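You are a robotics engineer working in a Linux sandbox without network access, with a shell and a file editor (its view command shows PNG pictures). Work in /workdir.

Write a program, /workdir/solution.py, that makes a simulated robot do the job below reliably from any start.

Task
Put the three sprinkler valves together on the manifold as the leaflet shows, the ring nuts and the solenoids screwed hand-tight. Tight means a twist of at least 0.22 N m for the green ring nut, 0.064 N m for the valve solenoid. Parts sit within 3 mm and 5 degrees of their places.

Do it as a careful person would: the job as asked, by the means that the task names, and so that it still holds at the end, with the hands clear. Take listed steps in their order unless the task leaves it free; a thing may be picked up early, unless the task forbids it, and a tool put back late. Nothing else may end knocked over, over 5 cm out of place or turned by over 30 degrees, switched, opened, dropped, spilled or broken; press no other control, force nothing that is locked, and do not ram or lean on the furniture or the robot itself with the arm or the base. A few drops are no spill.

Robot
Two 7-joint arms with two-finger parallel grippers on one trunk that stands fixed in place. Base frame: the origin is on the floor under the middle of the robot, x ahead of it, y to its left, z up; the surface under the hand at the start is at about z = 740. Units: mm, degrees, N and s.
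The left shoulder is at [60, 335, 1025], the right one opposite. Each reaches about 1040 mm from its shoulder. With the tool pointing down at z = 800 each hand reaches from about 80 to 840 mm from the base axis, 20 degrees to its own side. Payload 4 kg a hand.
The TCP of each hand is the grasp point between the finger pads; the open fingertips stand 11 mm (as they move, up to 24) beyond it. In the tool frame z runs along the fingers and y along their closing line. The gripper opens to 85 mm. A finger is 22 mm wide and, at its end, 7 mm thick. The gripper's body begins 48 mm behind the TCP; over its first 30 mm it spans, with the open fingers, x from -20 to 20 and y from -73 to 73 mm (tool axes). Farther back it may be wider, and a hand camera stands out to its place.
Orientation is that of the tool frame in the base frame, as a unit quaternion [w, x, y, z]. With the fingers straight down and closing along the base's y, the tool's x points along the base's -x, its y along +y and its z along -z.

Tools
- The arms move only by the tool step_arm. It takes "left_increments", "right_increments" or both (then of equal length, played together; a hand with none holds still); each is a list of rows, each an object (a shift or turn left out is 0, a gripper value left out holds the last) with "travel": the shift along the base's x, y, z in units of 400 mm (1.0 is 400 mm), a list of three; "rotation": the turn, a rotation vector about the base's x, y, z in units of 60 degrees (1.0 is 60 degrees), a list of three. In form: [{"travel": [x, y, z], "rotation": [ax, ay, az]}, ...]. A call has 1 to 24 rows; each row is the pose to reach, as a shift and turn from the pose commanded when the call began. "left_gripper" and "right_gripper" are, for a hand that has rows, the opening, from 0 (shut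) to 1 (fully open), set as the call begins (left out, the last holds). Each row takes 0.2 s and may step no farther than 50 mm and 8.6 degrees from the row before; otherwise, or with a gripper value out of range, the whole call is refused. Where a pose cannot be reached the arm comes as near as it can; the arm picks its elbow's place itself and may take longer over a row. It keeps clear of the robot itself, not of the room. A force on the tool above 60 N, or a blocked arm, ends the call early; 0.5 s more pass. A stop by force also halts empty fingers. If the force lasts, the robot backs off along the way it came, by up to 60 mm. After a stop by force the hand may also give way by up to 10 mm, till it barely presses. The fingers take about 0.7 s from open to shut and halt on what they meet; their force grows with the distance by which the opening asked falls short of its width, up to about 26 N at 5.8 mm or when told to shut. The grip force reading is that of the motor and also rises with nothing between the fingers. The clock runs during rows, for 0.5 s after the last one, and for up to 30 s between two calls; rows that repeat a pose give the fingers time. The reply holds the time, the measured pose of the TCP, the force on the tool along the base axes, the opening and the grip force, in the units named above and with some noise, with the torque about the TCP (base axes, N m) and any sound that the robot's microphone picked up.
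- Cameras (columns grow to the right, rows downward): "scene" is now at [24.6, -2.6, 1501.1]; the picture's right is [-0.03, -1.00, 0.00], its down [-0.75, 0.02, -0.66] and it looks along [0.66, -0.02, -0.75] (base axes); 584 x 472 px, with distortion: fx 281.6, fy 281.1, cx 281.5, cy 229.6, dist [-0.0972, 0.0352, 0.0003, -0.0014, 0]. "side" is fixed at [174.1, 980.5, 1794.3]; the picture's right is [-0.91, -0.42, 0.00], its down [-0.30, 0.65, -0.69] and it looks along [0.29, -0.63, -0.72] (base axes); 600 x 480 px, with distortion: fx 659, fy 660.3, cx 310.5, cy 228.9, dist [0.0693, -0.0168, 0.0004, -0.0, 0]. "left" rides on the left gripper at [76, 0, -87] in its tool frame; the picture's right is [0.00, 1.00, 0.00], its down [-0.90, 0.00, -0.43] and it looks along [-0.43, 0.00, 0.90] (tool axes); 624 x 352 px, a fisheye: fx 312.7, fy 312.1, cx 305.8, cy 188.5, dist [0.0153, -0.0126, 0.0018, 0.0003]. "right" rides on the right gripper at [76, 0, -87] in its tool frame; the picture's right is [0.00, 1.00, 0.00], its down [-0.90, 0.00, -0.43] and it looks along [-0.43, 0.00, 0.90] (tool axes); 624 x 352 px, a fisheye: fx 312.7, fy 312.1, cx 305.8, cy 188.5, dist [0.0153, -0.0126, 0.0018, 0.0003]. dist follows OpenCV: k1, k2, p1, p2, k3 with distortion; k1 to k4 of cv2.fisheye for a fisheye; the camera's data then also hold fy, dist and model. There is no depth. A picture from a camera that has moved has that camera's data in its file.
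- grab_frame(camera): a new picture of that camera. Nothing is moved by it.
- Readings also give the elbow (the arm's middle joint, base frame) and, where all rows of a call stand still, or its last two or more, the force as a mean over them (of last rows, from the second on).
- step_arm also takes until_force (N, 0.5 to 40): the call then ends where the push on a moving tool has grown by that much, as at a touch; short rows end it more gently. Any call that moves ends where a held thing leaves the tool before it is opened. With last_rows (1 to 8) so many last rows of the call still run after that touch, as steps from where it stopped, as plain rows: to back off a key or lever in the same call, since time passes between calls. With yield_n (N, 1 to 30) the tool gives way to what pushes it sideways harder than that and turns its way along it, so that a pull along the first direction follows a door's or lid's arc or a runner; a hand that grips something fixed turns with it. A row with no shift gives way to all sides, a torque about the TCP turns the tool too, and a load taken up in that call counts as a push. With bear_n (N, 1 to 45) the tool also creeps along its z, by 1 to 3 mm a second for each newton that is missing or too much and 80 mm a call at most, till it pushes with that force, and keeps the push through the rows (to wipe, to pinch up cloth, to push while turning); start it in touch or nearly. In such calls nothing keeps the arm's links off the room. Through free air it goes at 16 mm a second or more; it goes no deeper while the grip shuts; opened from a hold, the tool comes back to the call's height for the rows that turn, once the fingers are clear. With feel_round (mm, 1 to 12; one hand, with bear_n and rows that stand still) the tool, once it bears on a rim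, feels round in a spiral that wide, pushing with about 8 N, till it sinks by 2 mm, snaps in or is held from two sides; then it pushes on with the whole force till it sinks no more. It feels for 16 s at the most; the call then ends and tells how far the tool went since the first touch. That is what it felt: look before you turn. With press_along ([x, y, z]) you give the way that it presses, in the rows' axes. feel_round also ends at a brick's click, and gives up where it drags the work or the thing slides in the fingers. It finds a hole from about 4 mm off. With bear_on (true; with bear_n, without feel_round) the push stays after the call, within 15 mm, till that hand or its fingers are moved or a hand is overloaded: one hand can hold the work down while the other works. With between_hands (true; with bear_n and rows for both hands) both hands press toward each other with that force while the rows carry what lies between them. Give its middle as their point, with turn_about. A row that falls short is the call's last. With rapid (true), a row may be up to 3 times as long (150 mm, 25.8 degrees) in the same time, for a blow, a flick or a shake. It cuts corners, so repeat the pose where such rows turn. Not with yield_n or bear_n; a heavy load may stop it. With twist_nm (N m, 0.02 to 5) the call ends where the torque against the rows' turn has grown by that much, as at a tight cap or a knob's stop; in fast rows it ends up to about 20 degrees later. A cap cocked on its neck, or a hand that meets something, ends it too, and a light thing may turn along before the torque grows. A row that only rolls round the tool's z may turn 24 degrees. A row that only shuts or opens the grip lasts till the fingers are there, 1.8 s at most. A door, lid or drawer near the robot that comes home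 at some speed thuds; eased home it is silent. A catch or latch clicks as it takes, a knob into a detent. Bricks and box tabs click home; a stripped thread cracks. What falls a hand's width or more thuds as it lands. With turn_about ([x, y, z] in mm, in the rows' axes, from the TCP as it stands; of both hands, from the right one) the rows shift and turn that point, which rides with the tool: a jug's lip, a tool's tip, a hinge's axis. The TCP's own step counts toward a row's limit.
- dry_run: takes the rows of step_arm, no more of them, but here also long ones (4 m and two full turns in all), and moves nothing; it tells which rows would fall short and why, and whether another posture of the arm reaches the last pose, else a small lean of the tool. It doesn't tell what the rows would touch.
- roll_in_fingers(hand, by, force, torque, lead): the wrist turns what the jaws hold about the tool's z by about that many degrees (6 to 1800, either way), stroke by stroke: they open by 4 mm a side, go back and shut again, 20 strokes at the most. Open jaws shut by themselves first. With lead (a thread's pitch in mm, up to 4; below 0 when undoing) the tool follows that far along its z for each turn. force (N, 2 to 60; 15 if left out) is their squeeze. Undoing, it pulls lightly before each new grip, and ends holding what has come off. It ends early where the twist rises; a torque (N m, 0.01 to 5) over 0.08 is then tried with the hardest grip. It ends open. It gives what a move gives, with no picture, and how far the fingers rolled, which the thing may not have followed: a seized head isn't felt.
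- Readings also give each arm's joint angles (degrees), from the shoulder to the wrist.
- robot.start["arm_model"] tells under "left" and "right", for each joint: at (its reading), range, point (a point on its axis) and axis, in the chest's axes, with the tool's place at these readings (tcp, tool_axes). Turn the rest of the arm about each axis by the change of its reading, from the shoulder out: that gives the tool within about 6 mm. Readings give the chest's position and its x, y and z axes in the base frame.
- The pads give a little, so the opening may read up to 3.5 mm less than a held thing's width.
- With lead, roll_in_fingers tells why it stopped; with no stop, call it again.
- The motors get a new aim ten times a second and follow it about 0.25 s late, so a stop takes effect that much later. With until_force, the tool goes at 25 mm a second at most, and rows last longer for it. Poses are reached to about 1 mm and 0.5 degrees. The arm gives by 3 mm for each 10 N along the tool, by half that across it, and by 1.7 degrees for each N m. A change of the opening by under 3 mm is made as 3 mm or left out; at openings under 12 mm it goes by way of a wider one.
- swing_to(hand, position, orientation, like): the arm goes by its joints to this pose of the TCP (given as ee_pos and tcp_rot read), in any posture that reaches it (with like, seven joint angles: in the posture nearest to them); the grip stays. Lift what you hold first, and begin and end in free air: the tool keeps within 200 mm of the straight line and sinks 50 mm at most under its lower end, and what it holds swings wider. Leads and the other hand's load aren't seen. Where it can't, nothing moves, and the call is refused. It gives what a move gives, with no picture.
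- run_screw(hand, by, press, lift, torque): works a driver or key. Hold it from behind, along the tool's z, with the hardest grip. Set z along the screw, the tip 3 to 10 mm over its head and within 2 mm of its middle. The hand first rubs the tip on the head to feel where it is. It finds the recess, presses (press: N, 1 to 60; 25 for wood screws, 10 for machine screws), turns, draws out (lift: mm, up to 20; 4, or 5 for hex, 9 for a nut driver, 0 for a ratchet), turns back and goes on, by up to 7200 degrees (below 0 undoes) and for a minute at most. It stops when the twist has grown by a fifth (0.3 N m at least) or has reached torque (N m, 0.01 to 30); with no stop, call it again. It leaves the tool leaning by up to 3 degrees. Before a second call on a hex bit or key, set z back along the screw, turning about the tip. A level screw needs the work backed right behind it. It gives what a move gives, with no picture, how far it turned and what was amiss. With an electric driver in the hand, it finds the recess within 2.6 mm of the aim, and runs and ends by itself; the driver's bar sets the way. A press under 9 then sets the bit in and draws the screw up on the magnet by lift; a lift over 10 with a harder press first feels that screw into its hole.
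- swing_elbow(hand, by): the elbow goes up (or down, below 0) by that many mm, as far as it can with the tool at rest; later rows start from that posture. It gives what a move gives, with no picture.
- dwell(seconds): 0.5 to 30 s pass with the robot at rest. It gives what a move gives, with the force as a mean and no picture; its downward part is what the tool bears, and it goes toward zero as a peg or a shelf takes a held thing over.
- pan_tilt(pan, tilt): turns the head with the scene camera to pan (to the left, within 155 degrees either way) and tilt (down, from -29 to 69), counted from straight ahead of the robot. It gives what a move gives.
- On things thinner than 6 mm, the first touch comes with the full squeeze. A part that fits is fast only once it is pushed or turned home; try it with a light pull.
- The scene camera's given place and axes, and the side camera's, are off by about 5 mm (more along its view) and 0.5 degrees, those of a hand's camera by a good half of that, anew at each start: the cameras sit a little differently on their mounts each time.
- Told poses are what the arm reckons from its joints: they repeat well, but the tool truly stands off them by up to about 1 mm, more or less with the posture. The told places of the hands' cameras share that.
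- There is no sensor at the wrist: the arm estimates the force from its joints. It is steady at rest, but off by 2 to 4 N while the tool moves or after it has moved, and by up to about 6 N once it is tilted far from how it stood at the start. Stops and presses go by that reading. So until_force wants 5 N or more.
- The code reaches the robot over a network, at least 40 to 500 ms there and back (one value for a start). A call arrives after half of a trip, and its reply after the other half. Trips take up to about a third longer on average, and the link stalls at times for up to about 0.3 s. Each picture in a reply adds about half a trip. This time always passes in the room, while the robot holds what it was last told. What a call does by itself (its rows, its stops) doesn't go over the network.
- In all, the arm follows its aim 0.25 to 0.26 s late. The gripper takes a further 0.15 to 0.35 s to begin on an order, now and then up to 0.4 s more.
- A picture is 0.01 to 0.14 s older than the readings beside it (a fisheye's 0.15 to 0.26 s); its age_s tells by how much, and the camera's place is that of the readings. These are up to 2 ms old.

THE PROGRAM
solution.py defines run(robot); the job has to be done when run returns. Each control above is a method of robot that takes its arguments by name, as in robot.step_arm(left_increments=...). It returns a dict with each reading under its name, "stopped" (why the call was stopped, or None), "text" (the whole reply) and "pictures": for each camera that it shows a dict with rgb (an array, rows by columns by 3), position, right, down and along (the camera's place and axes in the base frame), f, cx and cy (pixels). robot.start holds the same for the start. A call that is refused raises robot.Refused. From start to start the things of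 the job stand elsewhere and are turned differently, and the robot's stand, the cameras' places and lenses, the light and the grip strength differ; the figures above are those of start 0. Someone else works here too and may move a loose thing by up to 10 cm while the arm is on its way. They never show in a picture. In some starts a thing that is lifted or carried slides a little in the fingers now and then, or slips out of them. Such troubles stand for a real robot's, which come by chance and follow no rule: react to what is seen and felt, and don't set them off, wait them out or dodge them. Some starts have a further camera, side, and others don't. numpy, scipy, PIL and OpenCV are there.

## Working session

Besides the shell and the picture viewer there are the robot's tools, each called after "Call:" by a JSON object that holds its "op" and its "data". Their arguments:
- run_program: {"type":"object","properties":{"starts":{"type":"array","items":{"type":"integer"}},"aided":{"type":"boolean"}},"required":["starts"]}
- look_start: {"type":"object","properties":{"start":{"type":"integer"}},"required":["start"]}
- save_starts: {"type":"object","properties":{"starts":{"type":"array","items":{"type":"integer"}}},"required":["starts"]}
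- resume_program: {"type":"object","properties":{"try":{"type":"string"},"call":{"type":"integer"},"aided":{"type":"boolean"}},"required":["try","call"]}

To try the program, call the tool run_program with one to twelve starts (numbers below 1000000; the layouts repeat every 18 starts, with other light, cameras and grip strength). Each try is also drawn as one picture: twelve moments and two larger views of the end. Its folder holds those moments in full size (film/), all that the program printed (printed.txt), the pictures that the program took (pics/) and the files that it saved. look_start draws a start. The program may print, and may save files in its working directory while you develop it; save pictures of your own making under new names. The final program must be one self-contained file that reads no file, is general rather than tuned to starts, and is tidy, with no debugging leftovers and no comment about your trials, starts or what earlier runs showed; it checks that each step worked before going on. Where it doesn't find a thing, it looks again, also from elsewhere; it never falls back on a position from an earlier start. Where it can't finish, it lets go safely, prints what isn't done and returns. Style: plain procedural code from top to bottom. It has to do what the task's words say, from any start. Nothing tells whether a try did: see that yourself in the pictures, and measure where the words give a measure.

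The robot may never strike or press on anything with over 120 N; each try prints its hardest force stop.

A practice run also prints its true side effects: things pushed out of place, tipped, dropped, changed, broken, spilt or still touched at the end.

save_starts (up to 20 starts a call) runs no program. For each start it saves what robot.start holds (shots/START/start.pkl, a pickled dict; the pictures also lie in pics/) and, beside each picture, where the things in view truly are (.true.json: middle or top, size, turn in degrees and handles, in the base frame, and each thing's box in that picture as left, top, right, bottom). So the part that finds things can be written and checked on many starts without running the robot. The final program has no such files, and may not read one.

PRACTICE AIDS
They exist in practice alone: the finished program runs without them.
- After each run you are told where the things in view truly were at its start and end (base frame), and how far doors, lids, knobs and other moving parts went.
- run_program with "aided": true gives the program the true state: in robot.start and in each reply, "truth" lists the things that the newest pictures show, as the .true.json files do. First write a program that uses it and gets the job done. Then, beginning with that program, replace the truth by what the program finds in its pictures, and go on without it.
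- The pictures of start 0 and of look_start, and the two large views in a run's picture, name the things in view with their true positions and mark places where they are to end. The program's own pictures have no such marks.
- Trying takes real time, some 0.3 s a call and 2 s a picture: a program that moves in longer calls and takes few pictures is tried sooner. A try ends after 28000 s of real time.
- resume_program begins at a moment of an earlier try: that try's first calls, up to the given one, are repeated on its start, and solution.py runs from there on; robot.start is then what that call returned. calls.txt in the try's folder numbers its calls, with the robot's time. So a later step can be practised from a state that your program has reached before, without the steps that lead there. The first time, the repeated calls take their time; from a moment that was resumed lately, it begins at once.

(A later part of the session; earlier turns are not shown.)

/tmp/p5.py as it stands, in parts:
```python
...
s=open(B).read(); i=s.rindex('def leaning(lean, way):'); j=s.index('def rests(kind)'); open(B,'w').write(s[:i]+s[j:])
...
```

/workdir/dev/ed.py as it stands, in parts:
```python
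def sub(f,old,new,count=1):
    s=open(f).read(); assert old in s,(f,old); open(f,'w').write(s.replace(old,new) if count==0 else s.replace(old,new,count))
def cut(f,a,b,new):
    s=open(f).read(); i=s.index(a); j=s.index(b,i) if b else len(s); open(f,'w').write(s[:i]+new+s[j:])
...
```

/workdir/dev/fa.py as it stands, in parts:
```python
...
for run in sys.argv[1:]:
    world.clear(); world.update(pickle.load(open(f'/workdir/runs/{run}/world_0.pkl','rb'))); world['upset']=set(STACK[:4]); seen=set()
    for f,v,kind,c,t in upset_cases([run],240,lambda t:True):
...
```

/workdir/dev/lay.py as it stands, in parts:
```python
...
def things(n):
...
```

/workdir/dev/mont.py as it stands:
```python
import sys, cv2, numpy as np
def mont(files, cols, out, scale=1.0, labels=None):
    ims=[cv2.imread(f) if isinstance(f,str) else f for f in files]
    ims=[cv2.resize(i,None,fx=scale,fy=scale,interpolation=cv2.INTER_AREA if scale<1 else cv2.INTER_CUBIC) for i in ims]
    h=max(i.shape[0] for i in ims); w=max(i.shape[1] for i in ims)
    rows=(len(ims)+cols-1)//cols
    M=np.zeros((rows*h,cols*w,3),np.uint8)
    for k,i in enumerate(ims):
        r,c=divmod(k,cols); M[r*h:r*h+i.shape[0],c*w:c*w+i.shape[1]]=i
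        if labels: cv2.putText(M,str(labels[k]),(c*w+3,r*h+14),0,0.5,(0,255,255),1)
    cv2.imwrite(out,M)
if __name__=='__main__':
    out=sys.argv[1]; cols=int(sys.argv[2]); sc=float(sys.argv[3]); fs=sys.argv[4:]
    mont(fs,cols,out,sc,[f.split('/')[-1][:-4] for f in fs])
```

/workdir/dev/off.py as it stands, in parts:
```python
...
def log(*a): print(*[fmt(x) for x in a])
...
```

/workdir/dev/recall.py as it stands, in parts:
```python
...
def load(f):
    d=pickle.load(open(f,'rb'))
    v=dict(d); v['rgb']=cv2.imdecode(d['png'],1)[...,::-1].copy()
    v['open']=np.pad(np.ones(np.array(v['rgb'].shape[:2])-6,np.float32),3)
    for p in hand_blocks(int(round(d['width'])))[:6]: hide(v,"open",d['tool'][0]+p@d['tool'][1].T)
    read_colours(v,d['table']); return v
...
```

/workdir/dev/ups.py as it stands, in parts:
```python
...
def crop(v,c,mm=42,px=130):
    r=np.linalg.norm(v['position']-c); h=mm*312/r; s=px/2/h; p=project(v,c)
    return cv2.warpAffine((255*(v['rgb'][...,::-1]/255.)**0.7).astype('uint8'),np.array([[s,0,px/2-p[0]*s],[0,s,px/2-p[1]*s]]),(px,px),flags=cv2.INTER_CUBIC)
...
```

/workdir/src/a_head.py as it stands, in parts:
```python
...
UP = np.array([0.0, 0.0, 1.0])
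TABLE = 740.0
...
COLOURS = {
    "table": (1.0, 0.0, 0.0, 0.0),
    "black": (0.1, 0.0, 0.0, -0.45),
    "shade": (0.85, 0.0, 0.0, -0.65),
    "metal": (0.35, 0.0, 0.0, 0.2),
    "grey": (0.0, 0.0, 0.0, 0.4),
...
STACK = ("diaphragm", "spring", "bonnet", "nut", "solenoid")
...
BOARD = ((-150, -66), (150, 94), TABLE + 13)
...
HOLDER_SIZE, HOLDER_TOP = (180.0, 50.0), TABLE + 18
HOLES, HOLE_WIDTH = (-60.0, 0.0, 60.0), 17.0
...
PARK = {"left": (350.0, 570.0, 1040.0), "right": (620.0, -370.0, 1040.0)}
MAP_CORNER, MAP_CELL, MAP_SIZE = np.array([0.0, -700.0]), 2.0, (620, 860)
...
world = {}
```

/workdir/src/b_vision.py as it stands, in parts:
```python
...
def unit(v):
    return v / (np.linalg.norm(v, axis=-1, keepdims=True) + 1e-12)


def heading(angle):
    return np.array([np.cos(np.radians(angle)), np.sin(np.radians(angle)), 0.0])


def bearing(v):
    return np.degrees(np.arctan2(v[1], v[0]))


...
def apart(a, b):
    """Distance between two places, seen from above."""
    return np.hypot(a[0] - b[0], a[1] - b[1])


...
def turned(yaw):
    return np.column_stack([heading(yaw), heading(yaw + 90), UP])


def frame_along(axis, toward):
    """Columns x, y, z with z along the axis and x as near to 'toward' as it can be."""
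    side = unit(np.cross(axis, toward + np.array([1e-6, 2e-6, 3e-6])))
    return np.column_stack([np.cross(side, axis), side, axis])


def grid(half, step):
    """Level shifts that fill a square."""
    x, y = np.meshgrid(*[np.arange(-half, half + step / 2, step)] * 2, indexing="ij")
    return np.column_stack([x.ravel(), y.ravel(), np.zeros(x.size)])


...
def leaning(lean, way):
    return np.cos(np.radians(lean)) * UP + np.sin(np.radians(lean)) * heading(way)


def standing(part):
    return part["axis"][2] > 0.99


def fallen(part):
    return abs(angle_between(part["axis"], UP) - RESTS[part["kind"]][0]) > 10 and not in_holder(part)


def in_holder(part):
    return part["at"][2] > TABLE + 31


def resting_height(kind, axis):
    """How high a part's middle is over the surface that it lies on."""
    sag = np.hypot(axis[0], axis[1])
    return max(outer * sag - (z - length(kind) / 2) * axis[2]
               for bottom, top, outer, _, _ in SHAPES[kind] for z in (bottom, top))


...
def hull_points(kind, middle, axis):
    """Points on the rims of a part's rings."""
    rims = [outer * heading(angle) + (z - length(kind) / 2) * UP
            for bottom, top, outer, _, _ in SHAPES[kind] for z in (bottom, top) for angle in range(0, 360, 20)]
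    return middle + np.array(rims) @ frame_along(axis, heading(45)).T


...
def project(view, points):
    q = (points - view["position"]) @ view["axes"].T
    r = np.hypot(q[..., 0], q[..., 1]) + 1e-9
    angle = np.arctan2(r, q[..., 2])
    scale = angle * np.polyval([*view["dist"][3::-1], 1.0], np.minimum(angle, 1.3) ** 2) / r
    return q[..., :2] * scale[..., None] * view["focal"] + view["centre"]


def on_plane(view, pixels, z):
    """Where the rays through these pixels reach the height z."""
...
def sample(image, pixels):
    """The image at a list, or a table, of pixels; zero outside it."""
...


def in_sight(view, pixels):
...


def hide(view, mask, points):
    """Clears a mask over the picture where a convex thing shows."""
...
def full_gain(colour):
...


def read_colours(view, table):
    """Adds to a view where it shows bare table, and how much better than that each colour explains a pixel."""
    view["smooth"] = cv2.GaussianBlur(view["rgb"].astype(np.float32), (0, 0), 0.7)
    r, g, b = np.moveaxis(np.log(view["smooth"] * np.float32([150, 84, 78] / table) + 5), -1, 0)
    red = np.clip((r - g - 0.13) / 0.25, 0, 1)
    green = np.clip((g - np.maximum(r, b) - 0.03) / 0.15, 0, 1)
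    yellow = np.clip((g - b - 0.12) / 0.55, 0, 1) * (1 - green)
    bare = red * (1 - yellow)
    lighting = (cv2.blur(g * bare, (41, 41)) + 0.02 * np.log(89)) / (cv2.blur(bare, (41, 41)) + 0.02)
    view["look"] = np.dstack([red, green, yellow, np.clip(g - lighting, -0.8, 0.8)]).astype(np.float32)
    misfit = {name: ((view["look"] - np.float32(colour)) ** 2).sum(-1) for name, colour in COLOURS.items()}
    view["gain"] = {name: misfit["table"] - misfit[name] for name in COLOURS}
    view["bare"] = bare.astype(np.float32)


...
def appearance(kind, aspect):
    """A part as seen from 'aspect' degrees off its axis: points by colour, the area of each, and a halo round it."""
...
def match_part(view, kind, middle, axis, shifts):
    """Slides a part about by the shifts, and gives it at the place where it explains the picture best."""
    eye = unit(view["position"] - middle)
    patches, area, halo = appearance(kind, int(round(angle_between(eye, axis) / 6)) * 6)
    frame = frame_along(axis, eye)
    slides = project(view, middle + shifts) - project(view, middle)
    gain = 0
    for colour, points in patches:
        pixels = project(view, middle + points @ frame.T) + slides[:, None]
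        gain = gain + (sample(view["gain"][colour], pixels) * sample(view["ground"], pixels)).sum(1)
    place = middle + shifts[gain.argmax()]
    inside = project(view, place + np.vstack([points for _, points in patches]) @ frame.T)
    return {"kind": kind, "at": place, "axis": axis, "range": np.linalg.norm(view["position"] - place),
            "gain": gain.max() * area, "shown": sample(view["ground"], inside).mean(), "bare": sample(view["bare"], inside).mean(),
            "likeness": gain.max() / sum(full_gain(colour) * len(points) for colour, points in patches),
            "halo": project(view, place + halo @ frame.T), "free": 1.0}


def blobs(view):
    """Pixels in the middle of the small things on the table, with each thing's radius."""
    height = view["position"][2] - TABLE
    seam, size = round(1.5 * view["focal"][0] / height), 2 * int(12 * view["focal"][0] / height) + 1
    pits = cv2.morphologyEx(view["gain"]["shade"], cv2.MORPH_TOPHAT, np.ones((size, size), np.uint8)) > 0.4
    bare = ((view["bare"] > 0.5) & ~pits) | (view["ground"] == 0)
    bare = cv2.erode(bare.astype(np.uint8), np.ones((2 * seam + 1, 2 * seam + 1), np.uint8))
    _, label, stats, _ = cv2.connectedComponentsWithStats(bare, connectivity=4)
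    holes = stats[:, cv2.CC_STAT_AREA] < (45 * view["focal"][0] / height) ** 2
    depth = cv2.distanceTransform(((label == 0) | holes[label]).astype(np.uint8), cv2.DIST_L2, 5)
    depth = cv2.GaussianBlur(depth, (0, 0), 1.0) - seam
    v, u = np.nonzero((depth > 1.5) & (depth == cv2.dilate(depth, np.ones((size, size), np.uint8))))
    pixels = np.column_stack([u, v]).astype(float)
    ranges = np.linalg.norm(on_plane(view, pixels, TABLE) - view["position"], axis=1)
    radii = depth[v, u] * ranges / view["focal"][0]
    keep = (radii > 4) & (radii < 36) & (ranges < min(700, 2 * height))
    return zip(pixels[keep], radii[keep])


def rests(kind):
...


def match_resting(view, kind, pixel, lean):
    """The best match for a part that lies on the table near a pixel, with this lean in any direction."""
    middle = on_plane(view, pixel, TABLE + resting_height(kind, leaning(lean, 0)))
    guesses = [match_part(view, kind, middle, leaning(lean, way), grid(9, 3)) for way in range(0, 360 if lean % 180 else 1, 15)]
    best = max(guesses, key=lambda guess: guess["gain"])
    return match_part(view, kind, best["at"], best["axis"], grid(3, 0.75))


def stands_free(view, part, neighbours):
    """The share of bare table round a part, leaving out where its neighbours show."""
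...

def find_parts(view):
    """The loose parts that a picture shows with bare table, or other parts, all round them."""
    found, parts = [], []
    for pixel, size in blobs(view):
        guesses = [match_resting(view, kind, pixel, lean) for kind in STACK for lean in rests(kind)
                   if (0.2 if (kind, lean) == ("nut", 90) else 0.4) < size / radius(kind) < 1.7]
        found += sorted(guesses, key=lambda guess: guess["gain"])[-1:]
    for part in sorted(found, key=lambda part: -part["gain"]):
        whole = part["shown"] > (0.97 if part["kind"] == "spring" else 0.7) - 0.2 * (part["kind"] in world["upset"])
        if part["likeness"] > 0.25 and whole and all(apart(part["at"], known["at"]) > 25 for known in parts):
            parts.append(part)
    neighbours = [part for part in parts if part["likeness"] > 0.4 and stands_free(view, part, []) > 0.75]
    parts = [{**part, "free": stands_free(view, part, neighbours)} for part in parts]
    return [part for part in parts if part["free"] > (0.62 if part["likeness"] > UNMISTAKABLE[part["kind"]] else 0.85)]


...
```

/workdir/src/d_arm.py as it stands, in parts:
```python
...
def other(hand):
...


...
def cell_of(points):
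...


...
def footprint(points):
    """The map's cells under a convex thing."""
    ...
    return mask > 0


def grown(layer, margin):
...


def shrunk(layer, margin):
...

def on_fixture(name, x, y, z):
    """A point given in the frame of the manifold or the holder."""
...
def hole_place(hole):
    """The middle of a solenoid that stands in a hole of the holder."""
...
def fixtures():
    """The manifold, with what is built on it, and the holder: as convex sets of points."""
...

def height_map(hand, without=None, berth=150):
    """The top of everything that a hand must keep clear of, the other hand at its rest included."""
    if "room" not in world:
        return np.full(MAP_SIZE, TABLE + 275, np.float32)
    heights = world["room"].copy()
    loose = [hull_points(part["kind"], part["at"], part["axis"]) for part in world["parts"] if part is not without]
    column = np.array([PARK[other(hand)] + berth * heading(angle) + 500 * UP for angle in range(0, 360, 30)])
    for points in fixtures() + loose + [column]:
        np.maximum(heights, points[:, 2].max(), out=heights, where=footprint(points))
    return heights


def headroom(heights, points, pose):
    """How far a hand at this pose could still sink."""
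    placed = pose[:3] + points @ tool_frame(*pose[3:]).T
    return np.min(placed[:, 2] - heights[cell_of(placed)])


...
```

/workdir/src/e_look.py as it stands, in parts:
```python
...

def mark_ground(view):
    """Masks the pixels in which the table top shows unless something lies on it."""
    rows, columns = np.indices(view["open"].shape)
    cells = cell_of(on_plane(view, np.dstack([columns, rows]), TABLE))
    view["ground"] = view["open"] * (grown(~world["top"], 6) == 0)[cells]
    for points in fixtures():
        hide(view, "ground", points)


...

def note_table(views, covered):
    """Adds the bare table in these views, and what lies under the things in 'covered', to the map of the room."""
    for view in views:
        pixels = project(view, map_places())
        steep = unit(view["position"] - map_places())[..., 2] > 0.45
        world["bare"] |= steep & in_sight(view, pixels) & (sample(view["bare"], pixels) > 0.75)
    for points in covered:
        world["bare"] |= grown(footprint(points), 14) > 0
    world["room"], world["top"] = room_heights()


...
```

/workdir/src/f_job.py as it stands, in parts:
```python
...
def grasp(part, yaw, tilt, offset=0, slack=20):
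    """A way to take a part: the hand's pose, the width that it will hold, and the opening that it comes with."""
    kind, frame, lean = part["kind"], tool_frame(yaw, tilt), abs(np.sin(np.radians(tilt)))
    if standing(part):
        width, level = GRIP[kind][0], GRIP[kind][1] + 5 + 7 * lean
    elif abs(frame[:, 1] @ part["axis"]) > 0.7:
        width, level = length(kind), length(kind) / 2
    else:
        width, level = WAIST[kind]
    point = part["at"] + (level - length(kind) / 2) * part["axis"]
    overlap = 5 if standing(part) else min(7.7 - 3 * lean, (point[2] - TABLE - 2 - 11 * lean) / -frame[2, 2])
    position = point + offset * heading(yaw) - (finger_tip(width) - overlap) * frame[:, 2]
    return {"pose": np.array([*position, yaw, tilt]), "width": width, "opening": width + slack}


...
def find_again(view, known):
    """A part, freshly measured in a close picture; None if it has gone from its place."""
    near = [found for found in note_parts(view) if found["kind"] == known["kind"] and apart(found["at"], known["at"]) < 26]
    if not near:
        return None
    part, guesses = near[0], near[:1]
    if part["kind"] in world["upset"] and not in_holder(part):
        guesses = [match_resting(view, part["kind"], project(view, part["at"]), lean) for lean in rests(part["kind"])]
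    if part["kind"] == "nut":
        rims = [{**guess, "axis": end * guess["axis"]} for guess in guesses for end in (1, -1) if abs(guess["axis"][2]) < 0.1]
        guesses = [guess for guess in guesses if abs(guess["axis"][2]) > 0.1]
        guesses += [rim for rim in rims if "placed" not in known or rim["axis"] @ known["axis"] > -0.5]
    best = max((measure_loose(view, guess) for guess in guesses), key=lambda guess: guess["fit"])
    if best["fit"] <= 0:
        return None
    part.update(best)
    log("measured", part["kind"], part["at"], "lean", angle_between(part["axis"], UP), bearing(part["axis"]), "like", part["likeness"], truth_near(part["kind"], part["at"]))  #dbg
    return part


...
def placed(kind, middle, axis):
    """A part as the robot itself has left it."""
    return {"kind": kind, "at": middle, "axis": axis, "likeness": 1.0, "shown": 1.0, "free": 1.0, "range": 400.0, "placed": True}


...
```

View /workdir/dev/m1.png

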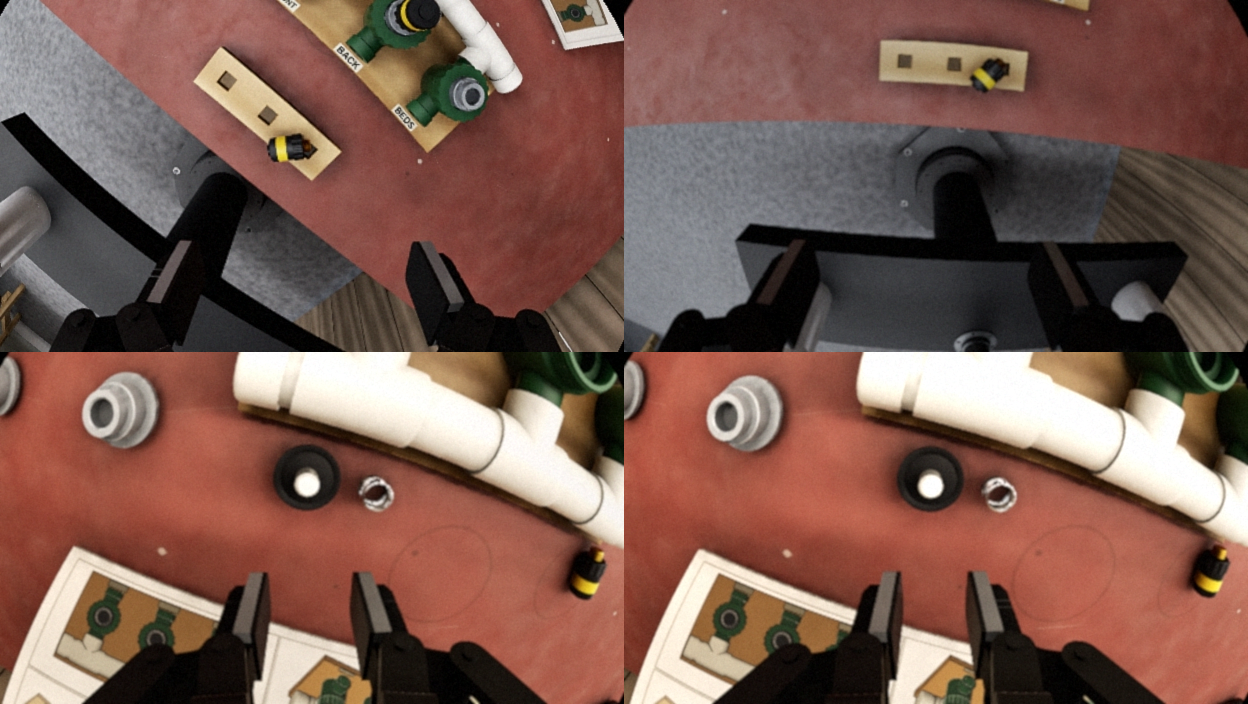

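```bash
cd /workdir; cat > dev/slips.py <<'E'
exec(open('/workdir/dev/ups.py').read().split("\nif __name__")[0])
import glob,re,pickle,sys
def where(d,c):
    W=d['world']; c=np.array(c)
    m=(c-W['manifold']['at'])@turned(W['manifold']['yaw']); h=(c-W['holder']['at'])@turned(W['holder']['yaw'])
    if abs(h[0])<90 and abs(h[1])<25: return 'HOLDER(%d,%d)'%(h[0],h[1])
    if abs(m[0])<150 and -66<m[1]<94: return 'BOARD(%d,%d)'%(m[0],m[1])
    return 'table'
for r in sorted(sum((glob.glob('/workdir/runs/%s_*'%b) for b in sys.argv[1:]),[])):
    try: L=open(r+'/log.txt').read().split('\n')
    except: continue
    V=None
    for i,l in enumerate(L):
        if 'TROUBLE' in l and 'slipped' in l:
            kind=l.split()[3]; t=int(l.split()[0])
            pos=np.array([float(x) for x in re.search(r'\[([^\]]*)\]',L[i-1].split('}',1)[1]).group(1).split()])
            if V is None: V=[pickle.load(open(f,'rb')) for f in sorted(glob.glob(r+'/view*.pkl'))]
            before=[np.array(x['centre']) for d in V if d['clock']<t for x in d['truth'] or [] if x['name'].endswith(kind)]
            new=None
            for d in V:
                if d['clock']>=t and new is None:
                    for x in d['truth'] or []:
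                        if x['name'].endswith(kind) and all(np.linalg.norm(o-x['centre'])>3 for o in before): new=(x,d)
            d=new[1] if new else [d for d in V if d['clock']<t][-1]
            print(r[14:],t,kind,'at',where(d,pos[:3]),int(pos[2]),'->',new and (where(d,new[0]['centre']),round(new[0]['centre'][2]),'tilt',new[0]['tilt'],'d',round(apart(new[0]['centre'],pos))))
E
python3 dev/slips.py 019 020 021 025 027; head -12 dev/off.py
```

```text
025_start108 103 diaphragm at table 811 -> ('table', 753, 'tilt', 0, 'd', 7)
025_start108 822 spring at BOARD(136,-15) 866 -> ('table', 749, 'tilt', 90, 'd', 62)
025_start108 1594 solenoid at table 798 -> ('table', 754, 'tilt', 90, 'd', 24)
025_start111 1525 solenoid at table 889 -> ('table', 754, 'tilt', 90, 'd', 98)
025_start111 1618 solenoid at table 838 -> ('table', 754, 'tilt', 90, 'd', 101)
025_start112 684 spring at table 867 -> ('table', 749, 'tilt', 0, 'd', 3)
025_start112 719 spring at table 803 -> ('table', 749, 'tilt', 0, 'd', 3)
025_start112 1012 nut at table 864 -> ('table', 749, 'tilt', 0, 'd', 24)
025_start112 1472 solenoid at table 823 -> ('table', 754, 'tilt', 90, 'd', 61)
025_start112 1874 solenoid at HOLDER(47,-10) 894 -> ('table', 14, 'tilt', 90, 'd', 672)
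027_start119 1551 solenoid at table 820 -> ('table', 759, 'tilt', 107, 'd', 21)
027_start119 1899 solenoid at HOLDER(-47,-8) 823 -> ('HOLDER(-39,8)', 772, 'tilt', 90, 'd', 18)
027_start121 947 bonnet at table 876 -> ('table', 758, 'tilt', 114, 'd', 76)
027_start123 1178 nut at table 793 -> ('BOARD(74,-35)', 863, 'tilt', 0, 'd', 352)
027_start127 506 solenoid at HOLDER(-64,-13) 823 -> ('table', 754, 'tilt', 90, 'd', 352)
027_start127 606 solenoid at table 791 -> ('table', 754, 'tilt', 90, 'd', 28)
027_start128 1767 solenoid at HOLDER(-60,0) 820 -> ('BOARD(104,38)', 878, 'tilt', 1, 'd', 249)
027_start130 1330 solenoid at table 797 -> ('BOARD(-1,-38)', 879, 'tilt', 0, 'd', 338)
027_start133 372 solenoid at table 823 -> ('table', 754, 'tilt', 90, 'd', 114)
027_start133 1603 solenoid at table 799 -> ('table', 754, 'tilt', 90, 'd', 20)
import sys,glob,pickle,time,json; sys.path.insert(0,'/workdir/dev')
from mont import mont
_src=''.join(open(f).read() for f in sorted(glob.glob('/workdir/src/*.py')))
exec(compile(_src,'sol','exec'))
def log(*a): print(*[fmt(x) for x in a])
def view_of(run,n,setworld=False):
    d=pickle.load(open(glob.glob(f'/workdir/runs/{run}*/view{n:03d}.pkl')[0],'rb'))
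    v=dict(d); v['rgb']=cv2.imdecode(d['png'],1)[...,::-1].copy()
    v['open']=np.pad(np.ones(np.array(v['rgb'].shape[:2])-6,np.float32),3)
    for p in hand_blocks(int(round(d['width'])))[:6]: hide(v,"open",d['tool'][0]+p@d['tool'][1].T)
    read_colours(v,d['table'])
    if setworld: world.update(d['world'])
```

```bash
cd /workdir; sed -n 12,40p dev/off.py; sed -n 1,25p dev/ups.py; cat dev/ed.py; python3 - <<'E'
import pickle,numpy as np
for n in (41,42):
    d=pickle.load(open(f'/workdir/runs/027_start120/view{n:03d}.pkl','rb'))
    print([(p['kind'],np.round(p['at'],1),round(p['range']),round(float(p['shown']),2)) for p in d['world']['parts'] if abs(p['at'][0]-688)<30 and abs(p['at'][1]-92)<50])
E
```

```text
    if setworld: world.update(d['world'])
    return v
def pic(v,gamma=0.75,mask=True):
    im=(255*(v['rgb'][...,::-1]/255.)**gamma).astype('uint8').copy()
    if mask: cv2.drawContours(im,cv2.findContours((v['open']>0).astype('uint8'),cv2.RETR_LIST,cv2.CHAIN_APPROX_NONE)[0],-1,(255,0,255),1)
    return im
def drawn(v,kind,middle,axis=UP,s=3,h=60,gamma=0.6,frame=None,im=None,col=(255,255,0)):
    P,U,N=edges_in_view(v,kind,middle,frame_along(axis,heading(45)) if frame is None else frame); c=project(v,middle)
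    M=np.array([[s,0,h*s-c[0]*s],[0,s,h*s-c[1]*s]])
    im=cv2.warpAffine((255*(v['rgb'][...,::-1]/255.)**gamma).astype('uint8'),M,(int(2*h*s),int(2*h*s)),flags=cv2.INTER_CUBIC)
    for u in U: cv2.circle(im,tuple(int(k) for k in np.round(M@[*u,1])),0 if s<3 else 1,col,-1)
    return im
def mapim(H,parts=()):
    im=cv2.applyColorMap(np.clip((H-740)**.5*14,0,255).astype('uint8'),cv2.COLORMAP_TURBO)
    im[~world['top']]//=2
    return np.ascontiguousarray(im[::-1,::-1])
exec(open('/workdir/dev/recall.py').read().split("if __name__")[0])
def upset_cases(runs, maxrange=480, want=lambda t: t['tilt']>10):
    for run in runs:
        for f in sorted(glob.glob(f'/workdir/runs/{run}/view*.pkl')):
            d=pickle.load(open(f,'rb'))
            if d['world']['held'] or not d['truth']: continue
            v=None
            for t in d['truth']:
                kind=t['name'].split()[-1]; c=np.array(t['centre'],float)
                if kind not in STACK[:4] or not want(t) or c[2]>775: continue
                if np.linalg.norm(d['position']-c)>maxrange: continue
                v=v or load(f)
                if in_sight(v,project(v,hull_points(kind,c,UP))).all() and unit(v['position']-c)[2]>0.6: yield f,v,kind,c,t
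def crop(v,c,mm=42,px=130):
    r=np.linalg.norm(v['position']-c); h=mm*312/r; s=px/2/h; p=project(v,c)
    return cv2.warpAffine((255*(v['rgb'][...,::-1]/255.)**0.7).astype('uint8'),np.array([[s,0,px/2-p[0]*s],[0,s,px/2-p[1]*s]]),(px,px),flags=cv2.INTER_CUBIC)
if __name__=='__main__':
    ims=[];cnt=collections.Counter()
    for f,v,kind,c,t in upset_cases(sys.argv[1:]):
        r=np.linalg.norm(v['position']-c); key=(f[:-12],tuple(c),r<260); cnt[key]+=1
        if cnt[key]>2: continue
        im=crop(v,c); cv2.putText(im,f"{kind[:3]}{t['tilt']} {r:.0f}",(2,10),0,0.4,(255,255,255)); ims.append(im)
    print(len(ims),t); mont(ims,8,'dev/m1.png',1)
def sub(f,old,new,count=1):
    s=open(f).read(); assert old in s,(f,old); open(f,'w').write(s.replace(old,new) if count==0 else s.replace(old,new,count))
def cut(f,a,b,new):
    s=open(f).read(); i=s.index(a); j=s.index(b,i) if b else len(s); open(f,'w').write(s[:i]+new+s[j:])
A,B,C,D,E,F,G,Y,Z=['/workdir/src/'+n+'.py' for n in 'a_head b_vision c_edges d_arm e_look f_job g_build y_dbg z_run'.split()]
[('diaphragm', array([688.6,  92.3, 753. ]), 171, 1.0)]
[('diaphragm', array([688.6,  92.3, 753. ]), 171, 1.0), ('spring', array([687.2, 132.7, 749. ]), 180, 1.0)]
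```

```bash
cd /workdir; cp -r src dev/src_027; python3 - <<'E'
exec(open('/workdir/dev/ed.py').read())
# floor-aware matching
sub(B,'''    height = view["position"][2] - TABLE
    seam''','''    height = view["position"][2] - view["floor"]
    seam''')
sub(B,'on_plane(view, pixels, TABLE) - view["position"], axis=1)','on_plane(view, pixels, view["floor"]) - view["position"], axis=1)')
sub(B,'on_plane(view, pixel, TABLE + resting_height(kind, leaning(lean, 0)))','on_plane(view, pixel, view["floor"] + resting_height(kind, leaning(lean, 0)))')
sub(B,'''    return {"kind": kind, "at": place, "axis": axis, "range": np.linalg.norm(view["position"] - place),
''','''    return {"kind": kind, "at": place, "axis": axis, "floor": view["floor"], "range": np.linalg.norm(view["position"] - place),
''')
sub(B,'''def find_parts(view):
    """The loose parts that a picture shows with bare table, or other parts, all round them."""''','''def find_parts(view, kinds):
    """The loose parts of these kinds that a picture shows with bare table, or other parts, all round them."""''')
sub(B,'for kind in STACK for lean in rests(kind)','for kind in kinds for lean in rests(kind)')
sub(B,'''    return part["at"][2] > TABLE + 31
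''','''    return part["at"][2] > TABLE + 31 and standing(part)
''')
sub(B,'''    view["bare"] = bare.astype(np.float32)
''','''    view["bare"], view["floor"] = bare.astype(np.float32), TABLE
''')
cut(E,'def mark_ground(view):','def note_table(','''def mark_ground(view, area, solids):
    """Masks the pixels in which an area of the map shows, past these solids, unless something lies on it."""
    rows, columns = np.indices(view["open"].shape)
    view["ground"] = view["open"] * (area > 0)[cell_of(on_plane(view, np.dstack([columns, rows]), view["floor"]))]
    for points in solids:
        hide(view, "ground", points)


def wooden_top(floor):
    """The map's cells in which the holder's top or the manifold's board lies open, given its height."""
    return solid_heights(fixtures(), np.zeros(MAP_SIZE)) == floor


def on_wood(view, floor):
    """The view with the wooden top at this height taken for the table."""
    seen, top = {**view, "floor": floor}, wooden_top(floor)
    solids = [points for points in fixtures() if points[:, 2].max() > HOLDER_TOP]
    solids += [np.array([on_fixture("holder", hole + x, y, HOLDER_TOP) for x in (-7, 7) for y in (-7, 7)]) for hole in HOLES]
    mark_ground(seen, top, solids)
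    if seen["ground"].sum() > 300:
        wood = np.median(view["look"][seen["ground"] > 0], axis=0)
        misfits = [((view["look"] - np.float32(colour)) ** 2).sum(-1) for colour in (COLOURS["table"], wood, wood - [0, 0, 0, 0.5])]
        seen["gain"] = {name: gain - misfits[0] + np.min(misfits, axis=0) for name, gain in view["gain"].items()}
        telling = np.max([seen["gain"][name] for name in ("black", "metal", "grey", "white", "green", "yellow")], axis=0)
        seen["bare"] = np.maximum(view["bare"], telling < 0)
        mark_ground(seen, grown(top, 24), solids)
    return seen


def find_on_table(view):
    """The parts on the table; those that may have fallen are also sought right beside the others."""
    mark_ground(view, shrunk(world["top"], 6), fixtures())
    found = find_parts(view, STACK)
    if world["upset"]:
        rest = {**view, "ground": view["ground"].copy()}
        for part in found:
            hide(rest, "ground", hull_points(part["kind"], part["at"], part["axis"]))
        found += [{**part, "free": 0.7} for part in find_parts(rest, STACK) if part["kind"] in world["upset"]]
    return [part for part in found if world["room"][cell_of(part["at"])] < TABLE + (30 if fallen(part) else 60)]


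def find_on_fixtures(view):
    """The solenoids that stand in the holder, and the parts that have fallen on it or on the manifold's board."""
    found = [match_part({**view, "ground": view["open"]}, "solenoid", hole_place(hole), UP, grid(3, 1)) for hole in HOLES]
    found = [part for part in found if part["likeness"] > 0.3 and part["shown"] > 0.9]
    for floor in (HOLDER_TOP, BOARD[2]) if world["upset"] else ():
        found += [{**part, "free": 0.7} for part in find_parts(on_wood(view, floor), world["upset"])
                  if wooden_top(floor)[cell_of(part["at"])] and not in_holder(part)]
    return sorted((part for part in found if part["range"] < 500), key=lambda part: -part["likeness"])


def remember(part):
    world["parts"] = [known for known in world["parts"] if apart(known["at"], part["at"]) >= 26] + [part]


def note_parts(view):
    """Brings the list of loose parts up to date with a picture; gives those that it shows."""
    def trust(part):
        return part["shown"] ** 4 / max(part["range"], 260)

    def gone(part):
        there = match_part(view, part["kind"], part["at"], part["axis"], grid(0, 1))
        return there["shown"] > 0.9 and there["bare"] > 0.85 and there["range"] < 1.2 * max(part["range"], 400)

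    found = []
    for part in find_on_table(view) + find_on_fixtures(view):
        if all(apart(part["at"], known["at"]) > 25 for known in found):
            found.append(part)
    world["parts"] = [part for part in world["parts"] if not gone(part)]
    for part in found:
        if all(1.1 * trust(part) > trust(known) for known in world["parts"] if apart(known["at"], part["at"]) < 26):
            remember(part)
    return found


''')
cut(D,'def height_map(','def headroom(','''def solid_heights(solids, heights):
    """A map of heights, raised to the tops of these convex things."""
    for points in solids:
        heights = np.where(footprint(points), np.maximum(heights, points[:, 2].max()), heights)
    return heights


def height_map(hand, without=None, berth=150):
    """The top of everything that a hand must keep clear of, the other hand at its rest included."""
    if "room" not in world:
        return np.full(MAP_SIZE, TABLE + 275, np.float32)
    loose = [hull_points(part["kind"], part["at"], part["axis"]) for part in world["parts"] if part is not without]
    column = np.array([PARK[other(hand)] + berth * heading(angle) + 500 * UP for angle in range(0, 360, 30)])
    return solid_heights(fixtures() + loose + [column], world["room"])


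''')
sub(D,'''    for points in solids:
        heights = np.where(footprint(points), np.maximum(heights, points[:, 2].max()), heights)
    return heights
''','''    heights = heights.copy()
    for points in solids:
        np.maximum(heights, points[:, 2].max(), out=heights, where=footprint(points))
    return heights
''')
sub(F,'(point[2] - TABLE - 2 - 11 * lean)','(point[2] - part["floor"] - 2 - 11 * lean)')
sub(F,'''        guesses = [match_resting(view, part["kind"], project(view, part["at"]), lean) for lean in rests(part["kind"])]
''','''        seen = view if part["floor"] == TABLE else on_wood(view, part["floor"])
        guesses = [match_resting(seen, part["kind"], project(view, part["at"]), lean) for lean in rests(part["kind"])]
''')
sub(F,'''    part.update(best)
''','''    part = {**best, "free": 1.0}
    remember(part)
''')
sub(F,'''return {"kind": kind, "at": middle, "axis": axis, "likeness": 1.0, "shown": 1.0, "free": 1.0, "range": 400.0, "placed": True}''',
'''return {"kind": kind, "at": middle, "axis": axis, "floor": TABLE, "likeness": 1.0, "shown": 1.0, "free": 1.0, "range": 400.0,
            "placed": True}''')
E
grep -n "find_parts\|mark_ground" dev/*.py | cut -c1-140; cat dev/recall.py | head -30
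```

```text
dev/recall.py:19:        mark_ground(v); P=find_parts(v)
dev/sol_021.py:287:def find_parts(view):
dev/sol_021.py:883:def mark_ground(view):
dev/sol_021.py:903:    mark_ground(view)
dev/sol_021.py:904:    found = [part for part in find_parts(view) if world["room"][cell_of(part["at"])] < TABLE + 60]
dev/v1.py:16:            v=load(f'{d}/pics/000_{h}.png'); P=find_parts(v); n+=1; hit=set()
exec(open('/workdir/dev/off.py').read())
import os, collections
def load(f):
    d=pickle.load(open(f,'rb'))
    v=dict(d); v['rgb']=cv2.imdecode(d['png'],1)[...,::-1].copy()
    v['open']=np.pad(np.ones(np.array(v['rgb'].shape[:2])-6,np.float32),3)
    for p in hand_blocks(int(round(d['width'])))[:6]: hide(v,"open",d['tool'][0]+p@d['tool'][1].T)
    read_colours(v,d['table']); return v
if __name__=='__main__':
  stat=collections.defaultdict(lambda:[0,0]); false=0
  for run in sys.argv[2:]:
    W=sorted(glob.glob(f'/workdir/runs/{run}/world_*.pkl'))
    if not W: continue
    world.clear(); world.update(pickle.load(open(W[0],'rb'))); world['upset']=set(os.environ.get('UPSET','').split())
    for f in sorted(glob.glob(f'/workdir/runs/{run}/view*.pkl')):
        v=load(f)
        if v['world']['held'] or not v['truth']: continue
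        if v['world']['manifold']: world.update(v['world'])
        mark_ground(v); P=find_parts(v)
        for t in v['truth']:
            kind=t['name'].split()[-1]; c=np.array(t['centre'],float)
            if kind not in STACK or c[2]>760: continue
            m=match_part(v,kind,c,UP,grid(0,1))
            if m['shown']<0.95 or m['range']>450 or unit(v['position']-c)[2]<0.6: continue
            ok=any(p['kind']==kind and apart(p['at'],c)<12 for p in P); key=(kind,m['range']<260)
            stat[key][0]+=ok; stat[key][1]+=1
            if not ok and sys.argv[1]=='v': print('miss',f[-24:],kind,c,round(m['range']),[(p['kind'],round(p['likeness'],2)) for p in P if apart(p['at'],c)<30])
        for p in P:
            if world["room"][cell_of(p["at"])] < TABLE + 60 and not any(t['name'].endswith(p['kind']) and apart(t['centre'],p['at'])<20 for t in v['truth']):
                false+=1
```

```bash
cd /workdir; python3 - <<'E'
exec(open('/workdir/dev/ed.py').read())
sub(F,'part = {**best, "free": 1.0}','part = {**best, "free": part["free"]}')
sub('/workdir/dev/recall.py','mark_ground(v); P=find_parts(v)','P=find_on_table(v)')
E
cat > dev/wood.py <<'E'
exec(open('/workdir/dev/ups.py').read().split("\nif __name__")[0])
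import time
stat=collections.Counter(); ims=[]; T0=time.time(); n=0
for run in sys.argv[3:]:
  for R in sorted(glob.glob(f'/workdir/runs/{run}')):
    world.clear(); world.update(pickle.load(open(R+'/world_0.pkl','rb'))); world['upset']=set(sys.argv[2].split())
    for f in sorted(glob.glob(R+'/view*.pkl'))[6::int(sys.argv[1])]:
        v=load(f)
        if v['world']['held'] or not v['truth']: continue
        world.update(v['world']); P=[p for p in find_on_fixtures(v) if not in_holder(p)]; n+=1
        for t in v['truth']:
            kind=t['name'].split()[-1]; c=np.array(t['centre'],float)
            if kind not in world['upset'] or c[2]>795 or not any(footprint(s)[cell_of(c)] for s in fixtures()) or (kind=='solenoid' and t['tilt']<8): continue
            if np.linalg.norm(v['position']-c)>480 or not in_sight(v,project(v,hull_points(kind,c,UP))).all(): continue
            hit=[p for p in P if p['kind']==kind and apart(p['at'],c)<12]; stat[kind,'hit' if hit else 'miss']+=1
            im=crop(v,c); cv2.putText(im,f"{f[18:22]}{f[-7:-4]} {hit[0]['likeness']:.2f}" if hit else f"{f[22:26]} {f[-7:-4]} MISS",(2,10),0,0.4,(255,255,255)); ims.append(im)
            if hit: print(f[14:],kind,t['tilt'],np.round(hit[0]['at']-c,1),round(float(hit[0]['likeness']),2),round(hit[0]['range']))
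        for p in P:
            if not any(t['name'].endswith(p['kind']) and apart(t['centre'],p['at'])<14 for t in v['truth']):
                stat[p['kind'],'false',p['floor']]+=1
                im=crop(v,p['at']); cv2.putText(im,f"F {p['kind'][:3]} {p['likeness']:.2f} {p['range']:.0f}",(2,10),0,0.4,(0,255,255)); ims.append(im)
print(n,'views',round(time.time()-T0),'s',dict(stat))
if ims: mont(ims[::len(ims)//50+1],10,'dev/m1.png',1)
E
python3 dev/wood.py 1 "solenoid" 027_start119
```

```text
82 views 36 s {('solenoid', 'miss'): 6}
```

```bash
cd /workdir; timeout 550 python3 dev/wood.py 4 "diaphragm spring bonnet nut solenoid" '027_start12[0-8]' | tail -3
```

```text
123 views 94 s {}
```

View /workdir/dev/m1.png

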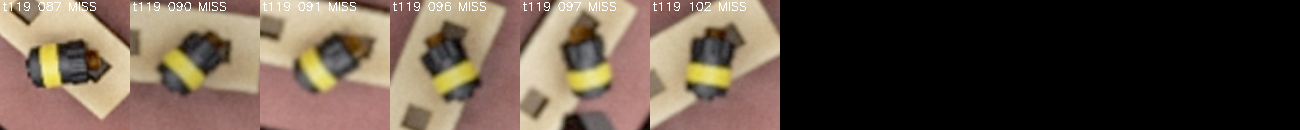

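```bash
cd /workdir; cat > /tmp/w.py <<'E'
exec(open('/workdir/dev/ups.py').read().split("\nif __name__")[0])
R='/workdir/runs/027_start119'
world.update(pickle.load(open(R+'/world_0.pkl','rb'))); world['upset']={'solenoid'}
ims=[]
for n,fl in ((87,HOLDER_TOP),(91,BOARD[2])):
    v=load(R+f'/view{n:03d}.pkl'); world.update(v['world']); s=on_wood(v,fl)
    print(wooden_top(fl).sum(), s['ground'].sum(), list(blobs(s)), [(p['kind'],p['likeness'],p['free'],p['shown']) for p in find_parts(s,['solenoid'])])
    im=pic(v,mask=False); im[s['ground']==0]//=3; ims+=[im,cv2.cvtColor((255*s['bare']*(0.3+0.7*s['ground'])).astype('uint8'),cv2.COLOR_GRAY2BGR)]
mont(ims,2,'dev/m1.png',0.9)
E
python3 /tmp/w.py
```

```text
2400 15829.0 [(array([243.,  67.]), np.float64(10.697596300359528)), (array([201.,  84.]), np.float64(5.072907938466564)), (array([281., 148.]), np.float64(15.741221619895033))] []
5797 15039.0 [(array([395., 176.]), np.float64(4.140576980566434)), (array([238., 188.]), np.float64(10.559807798442067)), (array([381., 201.]), np.float64(4.407064910435219)), (array([310., 205.]), np.float64(5.757979356003549))] []
```

View /workdir/dev/m1.png

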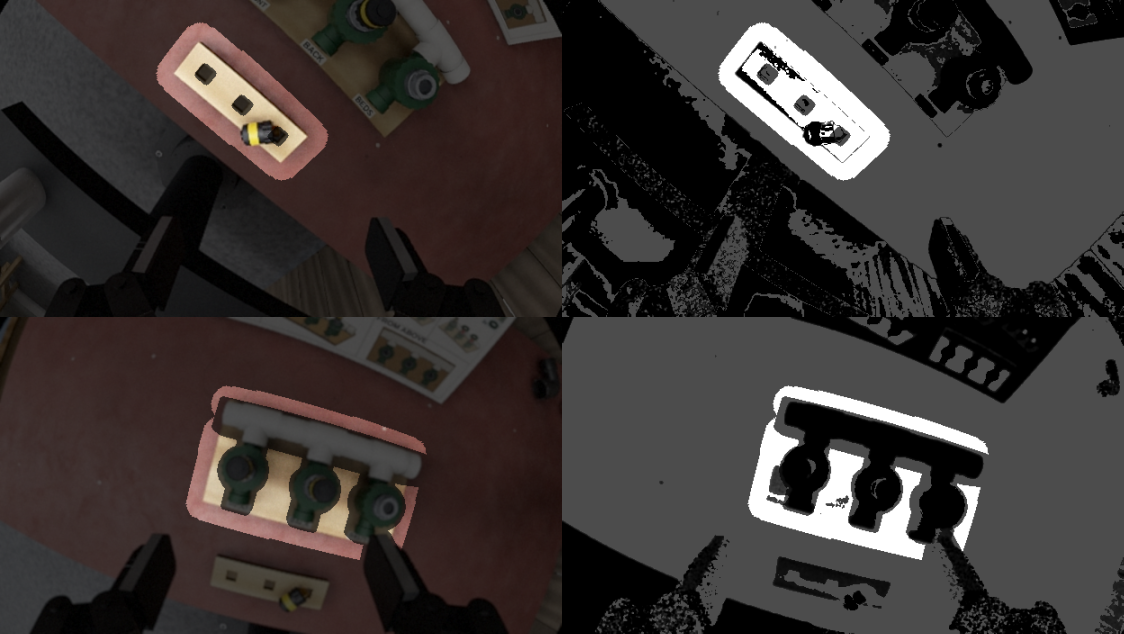

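```bash
cd /workdir; cat > /tmp/w.py <<'E'
exec(open('/workdir/dev/ups.py').read().split("\nif __name__")[0])
R='/workdir/runs/027_start119'
world.update(pickle.load(open(R+'/world_0.pkl','rb'))); world['upset']={'solenoid'}
for n in (87,90,91,96,97,102):
    v=load(R+f'/view{n:03d}.pkl'); world.update(v['world']); s=on_wood(v,HOLDER_TOP); c=np.array([456,60,772.])
    u=project(s,c); p=match_resting(s,'solenoid',u,90); q=match_part({**v,'ground':v['open']},'solenoid',p['at'],p['axis'],grid(0,1))
    print(n,np.round(p['at']-c,1),round(bearing(p['axis'])),'like',round(p['likeness'],2),round(q['likeness'],2),'shown',round(p['shown'],2),'free',round(stands_free(s,p,[]),2),[round(np.linalg.norm(b-u)) for b,_ in blobs(s)], 'wood',np.median(v['look'][(s['ground']>0)&(v['bare']<.5)],axis=0).round(2).tolist())
    print('   ',[(col,np.round(np.median(sample(v['look'],project(v,p['at']+pts@frame_along(p['axis'],unit(v['position']-c)).T)),axis=0),2).tolist()) for col,pts in appearance('solenoid',84)[0][1:4]])
for R in sorted(glob.glob('/workdir/runs/027_start12*')):
    world.update(pickle.load(open(R+'/world_0.pkl','rb'))); o=[]
    for n,fl in ((8,HOLDER_TOP),(12,BOARD[2])):
        v=load(R+f'/view{n:03d}.pkl'); world.update(v['world']); v['floor']=fl; mark_ground(v,wooden_top(fl),[p for p in fixtures() if p[:,2].max()>HOLDER_TOP]); L=v['look'][v['ground']>0]
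        o.append((np.median(L,axis=0).astype(float).round(2).tolist(),np.std(L,axis=0).astype(float).round(2).tolist()))
    print(R[-3:],o)
E
python3 /tmp/w.py | sed 's/0000[0-9]*//g; s/9999[0-9]*//g'
```

```text
87 [-0.7  2.3  0. ] 135 like 0.21 0.88 shown 0.84 free 0.98 [94, 110, 9] wood [0.0, 0.0, 0.14, 0.8]
    [('black', [0.0, 0.0, 0.0, -0.31]), ('black', [0.0, 0.0, 0.21, -0.07]), ('yellow', [0.0, 0.0, 1.0, 0.8])]
90 [1.5 1.5 0. ] 135 like 0.11 0.68 shown 0.79 free 1.0 [80, 47, 36, 63, 65, 10, 69] wood [0.31, 0.0, 0.25, 0.58]
    [('black', [0.21, 0.0, 0.0, -0.8]), ('black', [0.18, 0.0, 0.34, -0.37]), ('yellow', [0.20, 0.0, 1.0, 0.76])]
91 [ 3.  -1.5  0. ] 135 like 0.08 0.61 shown 0.75 free 1.0 [63, 46, 37, 58, 5] wood [0.25, 0.0, 0.2, 0.57]
    [('black', [0.05, 0.0, 0.0, -0.6]), ('black', [0.03, 0.0, 0.3, -0.34]), ('yellow', [0.17, 0.0, 1.0, 0.62])]
96 [2.3 1.5 0. ] 135 like 0.13 0.7 shown 0.84 free 1.0 [35, 8, 48, 56, 76, 65] wood [0.3, 0.0, 0.27, 0.6]
    [('black', [0.15, 0.0, 0.0, -0.6]), ('black', [0.05, 0.0, 0.31, -0.43]), ('yellow', [0.18, 0.0, 1.0, 0.79])]
97 [ 0.7 -0.7  0. ] 135 like 0.11 0.65 shown 0.78 free 1.0 [43, 35, 6, 51, 64, 58, 74] wood [0.23, 0.0, 0.17, 0.62]
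    [('black', [0.0, 0.0, 0.0, -0.61]), ('black', [0.07, 0.0, 0.38, -0.20]), ('yellow', [0.14, 0.0, 1.0, 0.70])]
102 [2.2 1.5 0. ] 135 like 0.14 0.72 shown 0.8 free 1.0 [35, 9, 81, 59, 48] wood [0.27, 0.0, 0.20, 0.58]
    [('black', [0.05, 0.0, 0.0, -0.76]), ('black', [0.05, 0.0, 0.31, -0.37]), ('yellow', [0.18, 0.0, 1.0, 0.77])]
120 [([0.25, 0.0, 0.12, 0.34], [0.21, 0.0, 0.12, 0.33]), ([0.51, 0.0, 0.21, 0.12], [0.26, 0.0, 0.15, 0.25])]
121 [([0.14, 0.0, 0.18, 0.48], [0.28, 0.0, 0.14, 0.37]), ([0.45, 0.0, 0.25, 0.15], [0.29, 0.0, 0.16, 0.33])]
122 [([0.34, 0.0, 0.2, 0.25], [0.25, 0.0, 0.13, 0.37]), ([0.57, 0.0, 0.28, 0.13], [0.21, 0.0, 0.12, 0.22])]
123 [([0.21, 0.0, 0.23, 0.44], [0.22, 0.0, 0.14, 0.38]), ([0.32, 0.0, 0.2, 0.16], [0.29, 0.0, 0.17, 0.34])]
124 [([0.2, 0.0, 0.16, 0.44], [0.25, 0.0, 0.14, 0.38]), ([0.43, 0.0, 0.26, 0.15], [0.25, 0.0, 0.11, 0.26])]
125 [([0.25, 0.0, 0.34, 0.49], [0.16, 0.0, 0.11, 0.41]), ([0.46, 0.0, 0.35, 0.21], [0.24, 0.0, 0.15, 0.3])]
127 [([0.19, 0.0, 0.24, 0.46], [0.27, 0.0, 0.13, 0.43]), ([0.4, 0.0, 0.3, 0.15], [0.27, 0.05, 0.12, 0.25])]
128 [([0.31, 0.0, 0.43, 0.5], [0.22, 0.0, 0.15, 0.45]), ([0.47, 0.0, 0.35, 0.16], [0.26, 0.01, 0.17, 0.33])]
```

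```bash
cd /workdir; python3 - <<'E'
exec(open('/workdir/dev/ed.py').read())
cut(E,'        wood = np.median(view["look"]','        mark_ground(seen, grown(top, 24)','''        usual = np.median(view["tint"][seen["ground"] > 0], axis=0)
        wood = np.clip(2 - 3 * np.linalg.norm(view["tint"] - usual, axis=-1) / np.linalg.norm(usual), 0, 1)
        seen["gain"] = {name: gain - wood * (gain + np.float32(full_gain(name))) for name, gain in view["gain"].items()}
        seen["bare"] = np.maximum(view["bare"], wood)
''')
sub(B,'''view["bare"], view["floor"] = bare.astype(np.float32), TABLE''','''view["bare"], view["tint"], view["floor"] = bare.astype(np.float32), np.dstack([r - g, g - b]), TABLE''')
E
python3 dev/wood.py 1 "solenoid" 027_start119;  timeout 450 python3 dev/wood.py 3 "diaphragm spring bonnet nut solenoid" '027_start12[0-8]' | tail -3
```

```text
027_start119/view090.pkl solenoid 90 [1.6 1.3 0. ] 0.49 381
027_start119/view091.pkl solenoid 90 [ 2.3 -1.6  0. ] 0.38 441
027_start119/view096.pkl solenoid 90 [2.1 1.3 0. ] 0.53 374
027_start119/view097.pkl solenoid 90 [ 0.6 -1.4  0. ] 0.42 429
027_start119/view102.pkl solenoid 90 [2.2 1.2 0. ] 0.53 374
82 views 26 s {('solenoid', 'miss'): 1, ('solenoid', 'hit'): 5}
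164 views 88 s {('spring', 'false', 758.0): 6, ('spring', 'false', 753.0): 2, ('diaphragm', 'false', 758.0): 1}
```

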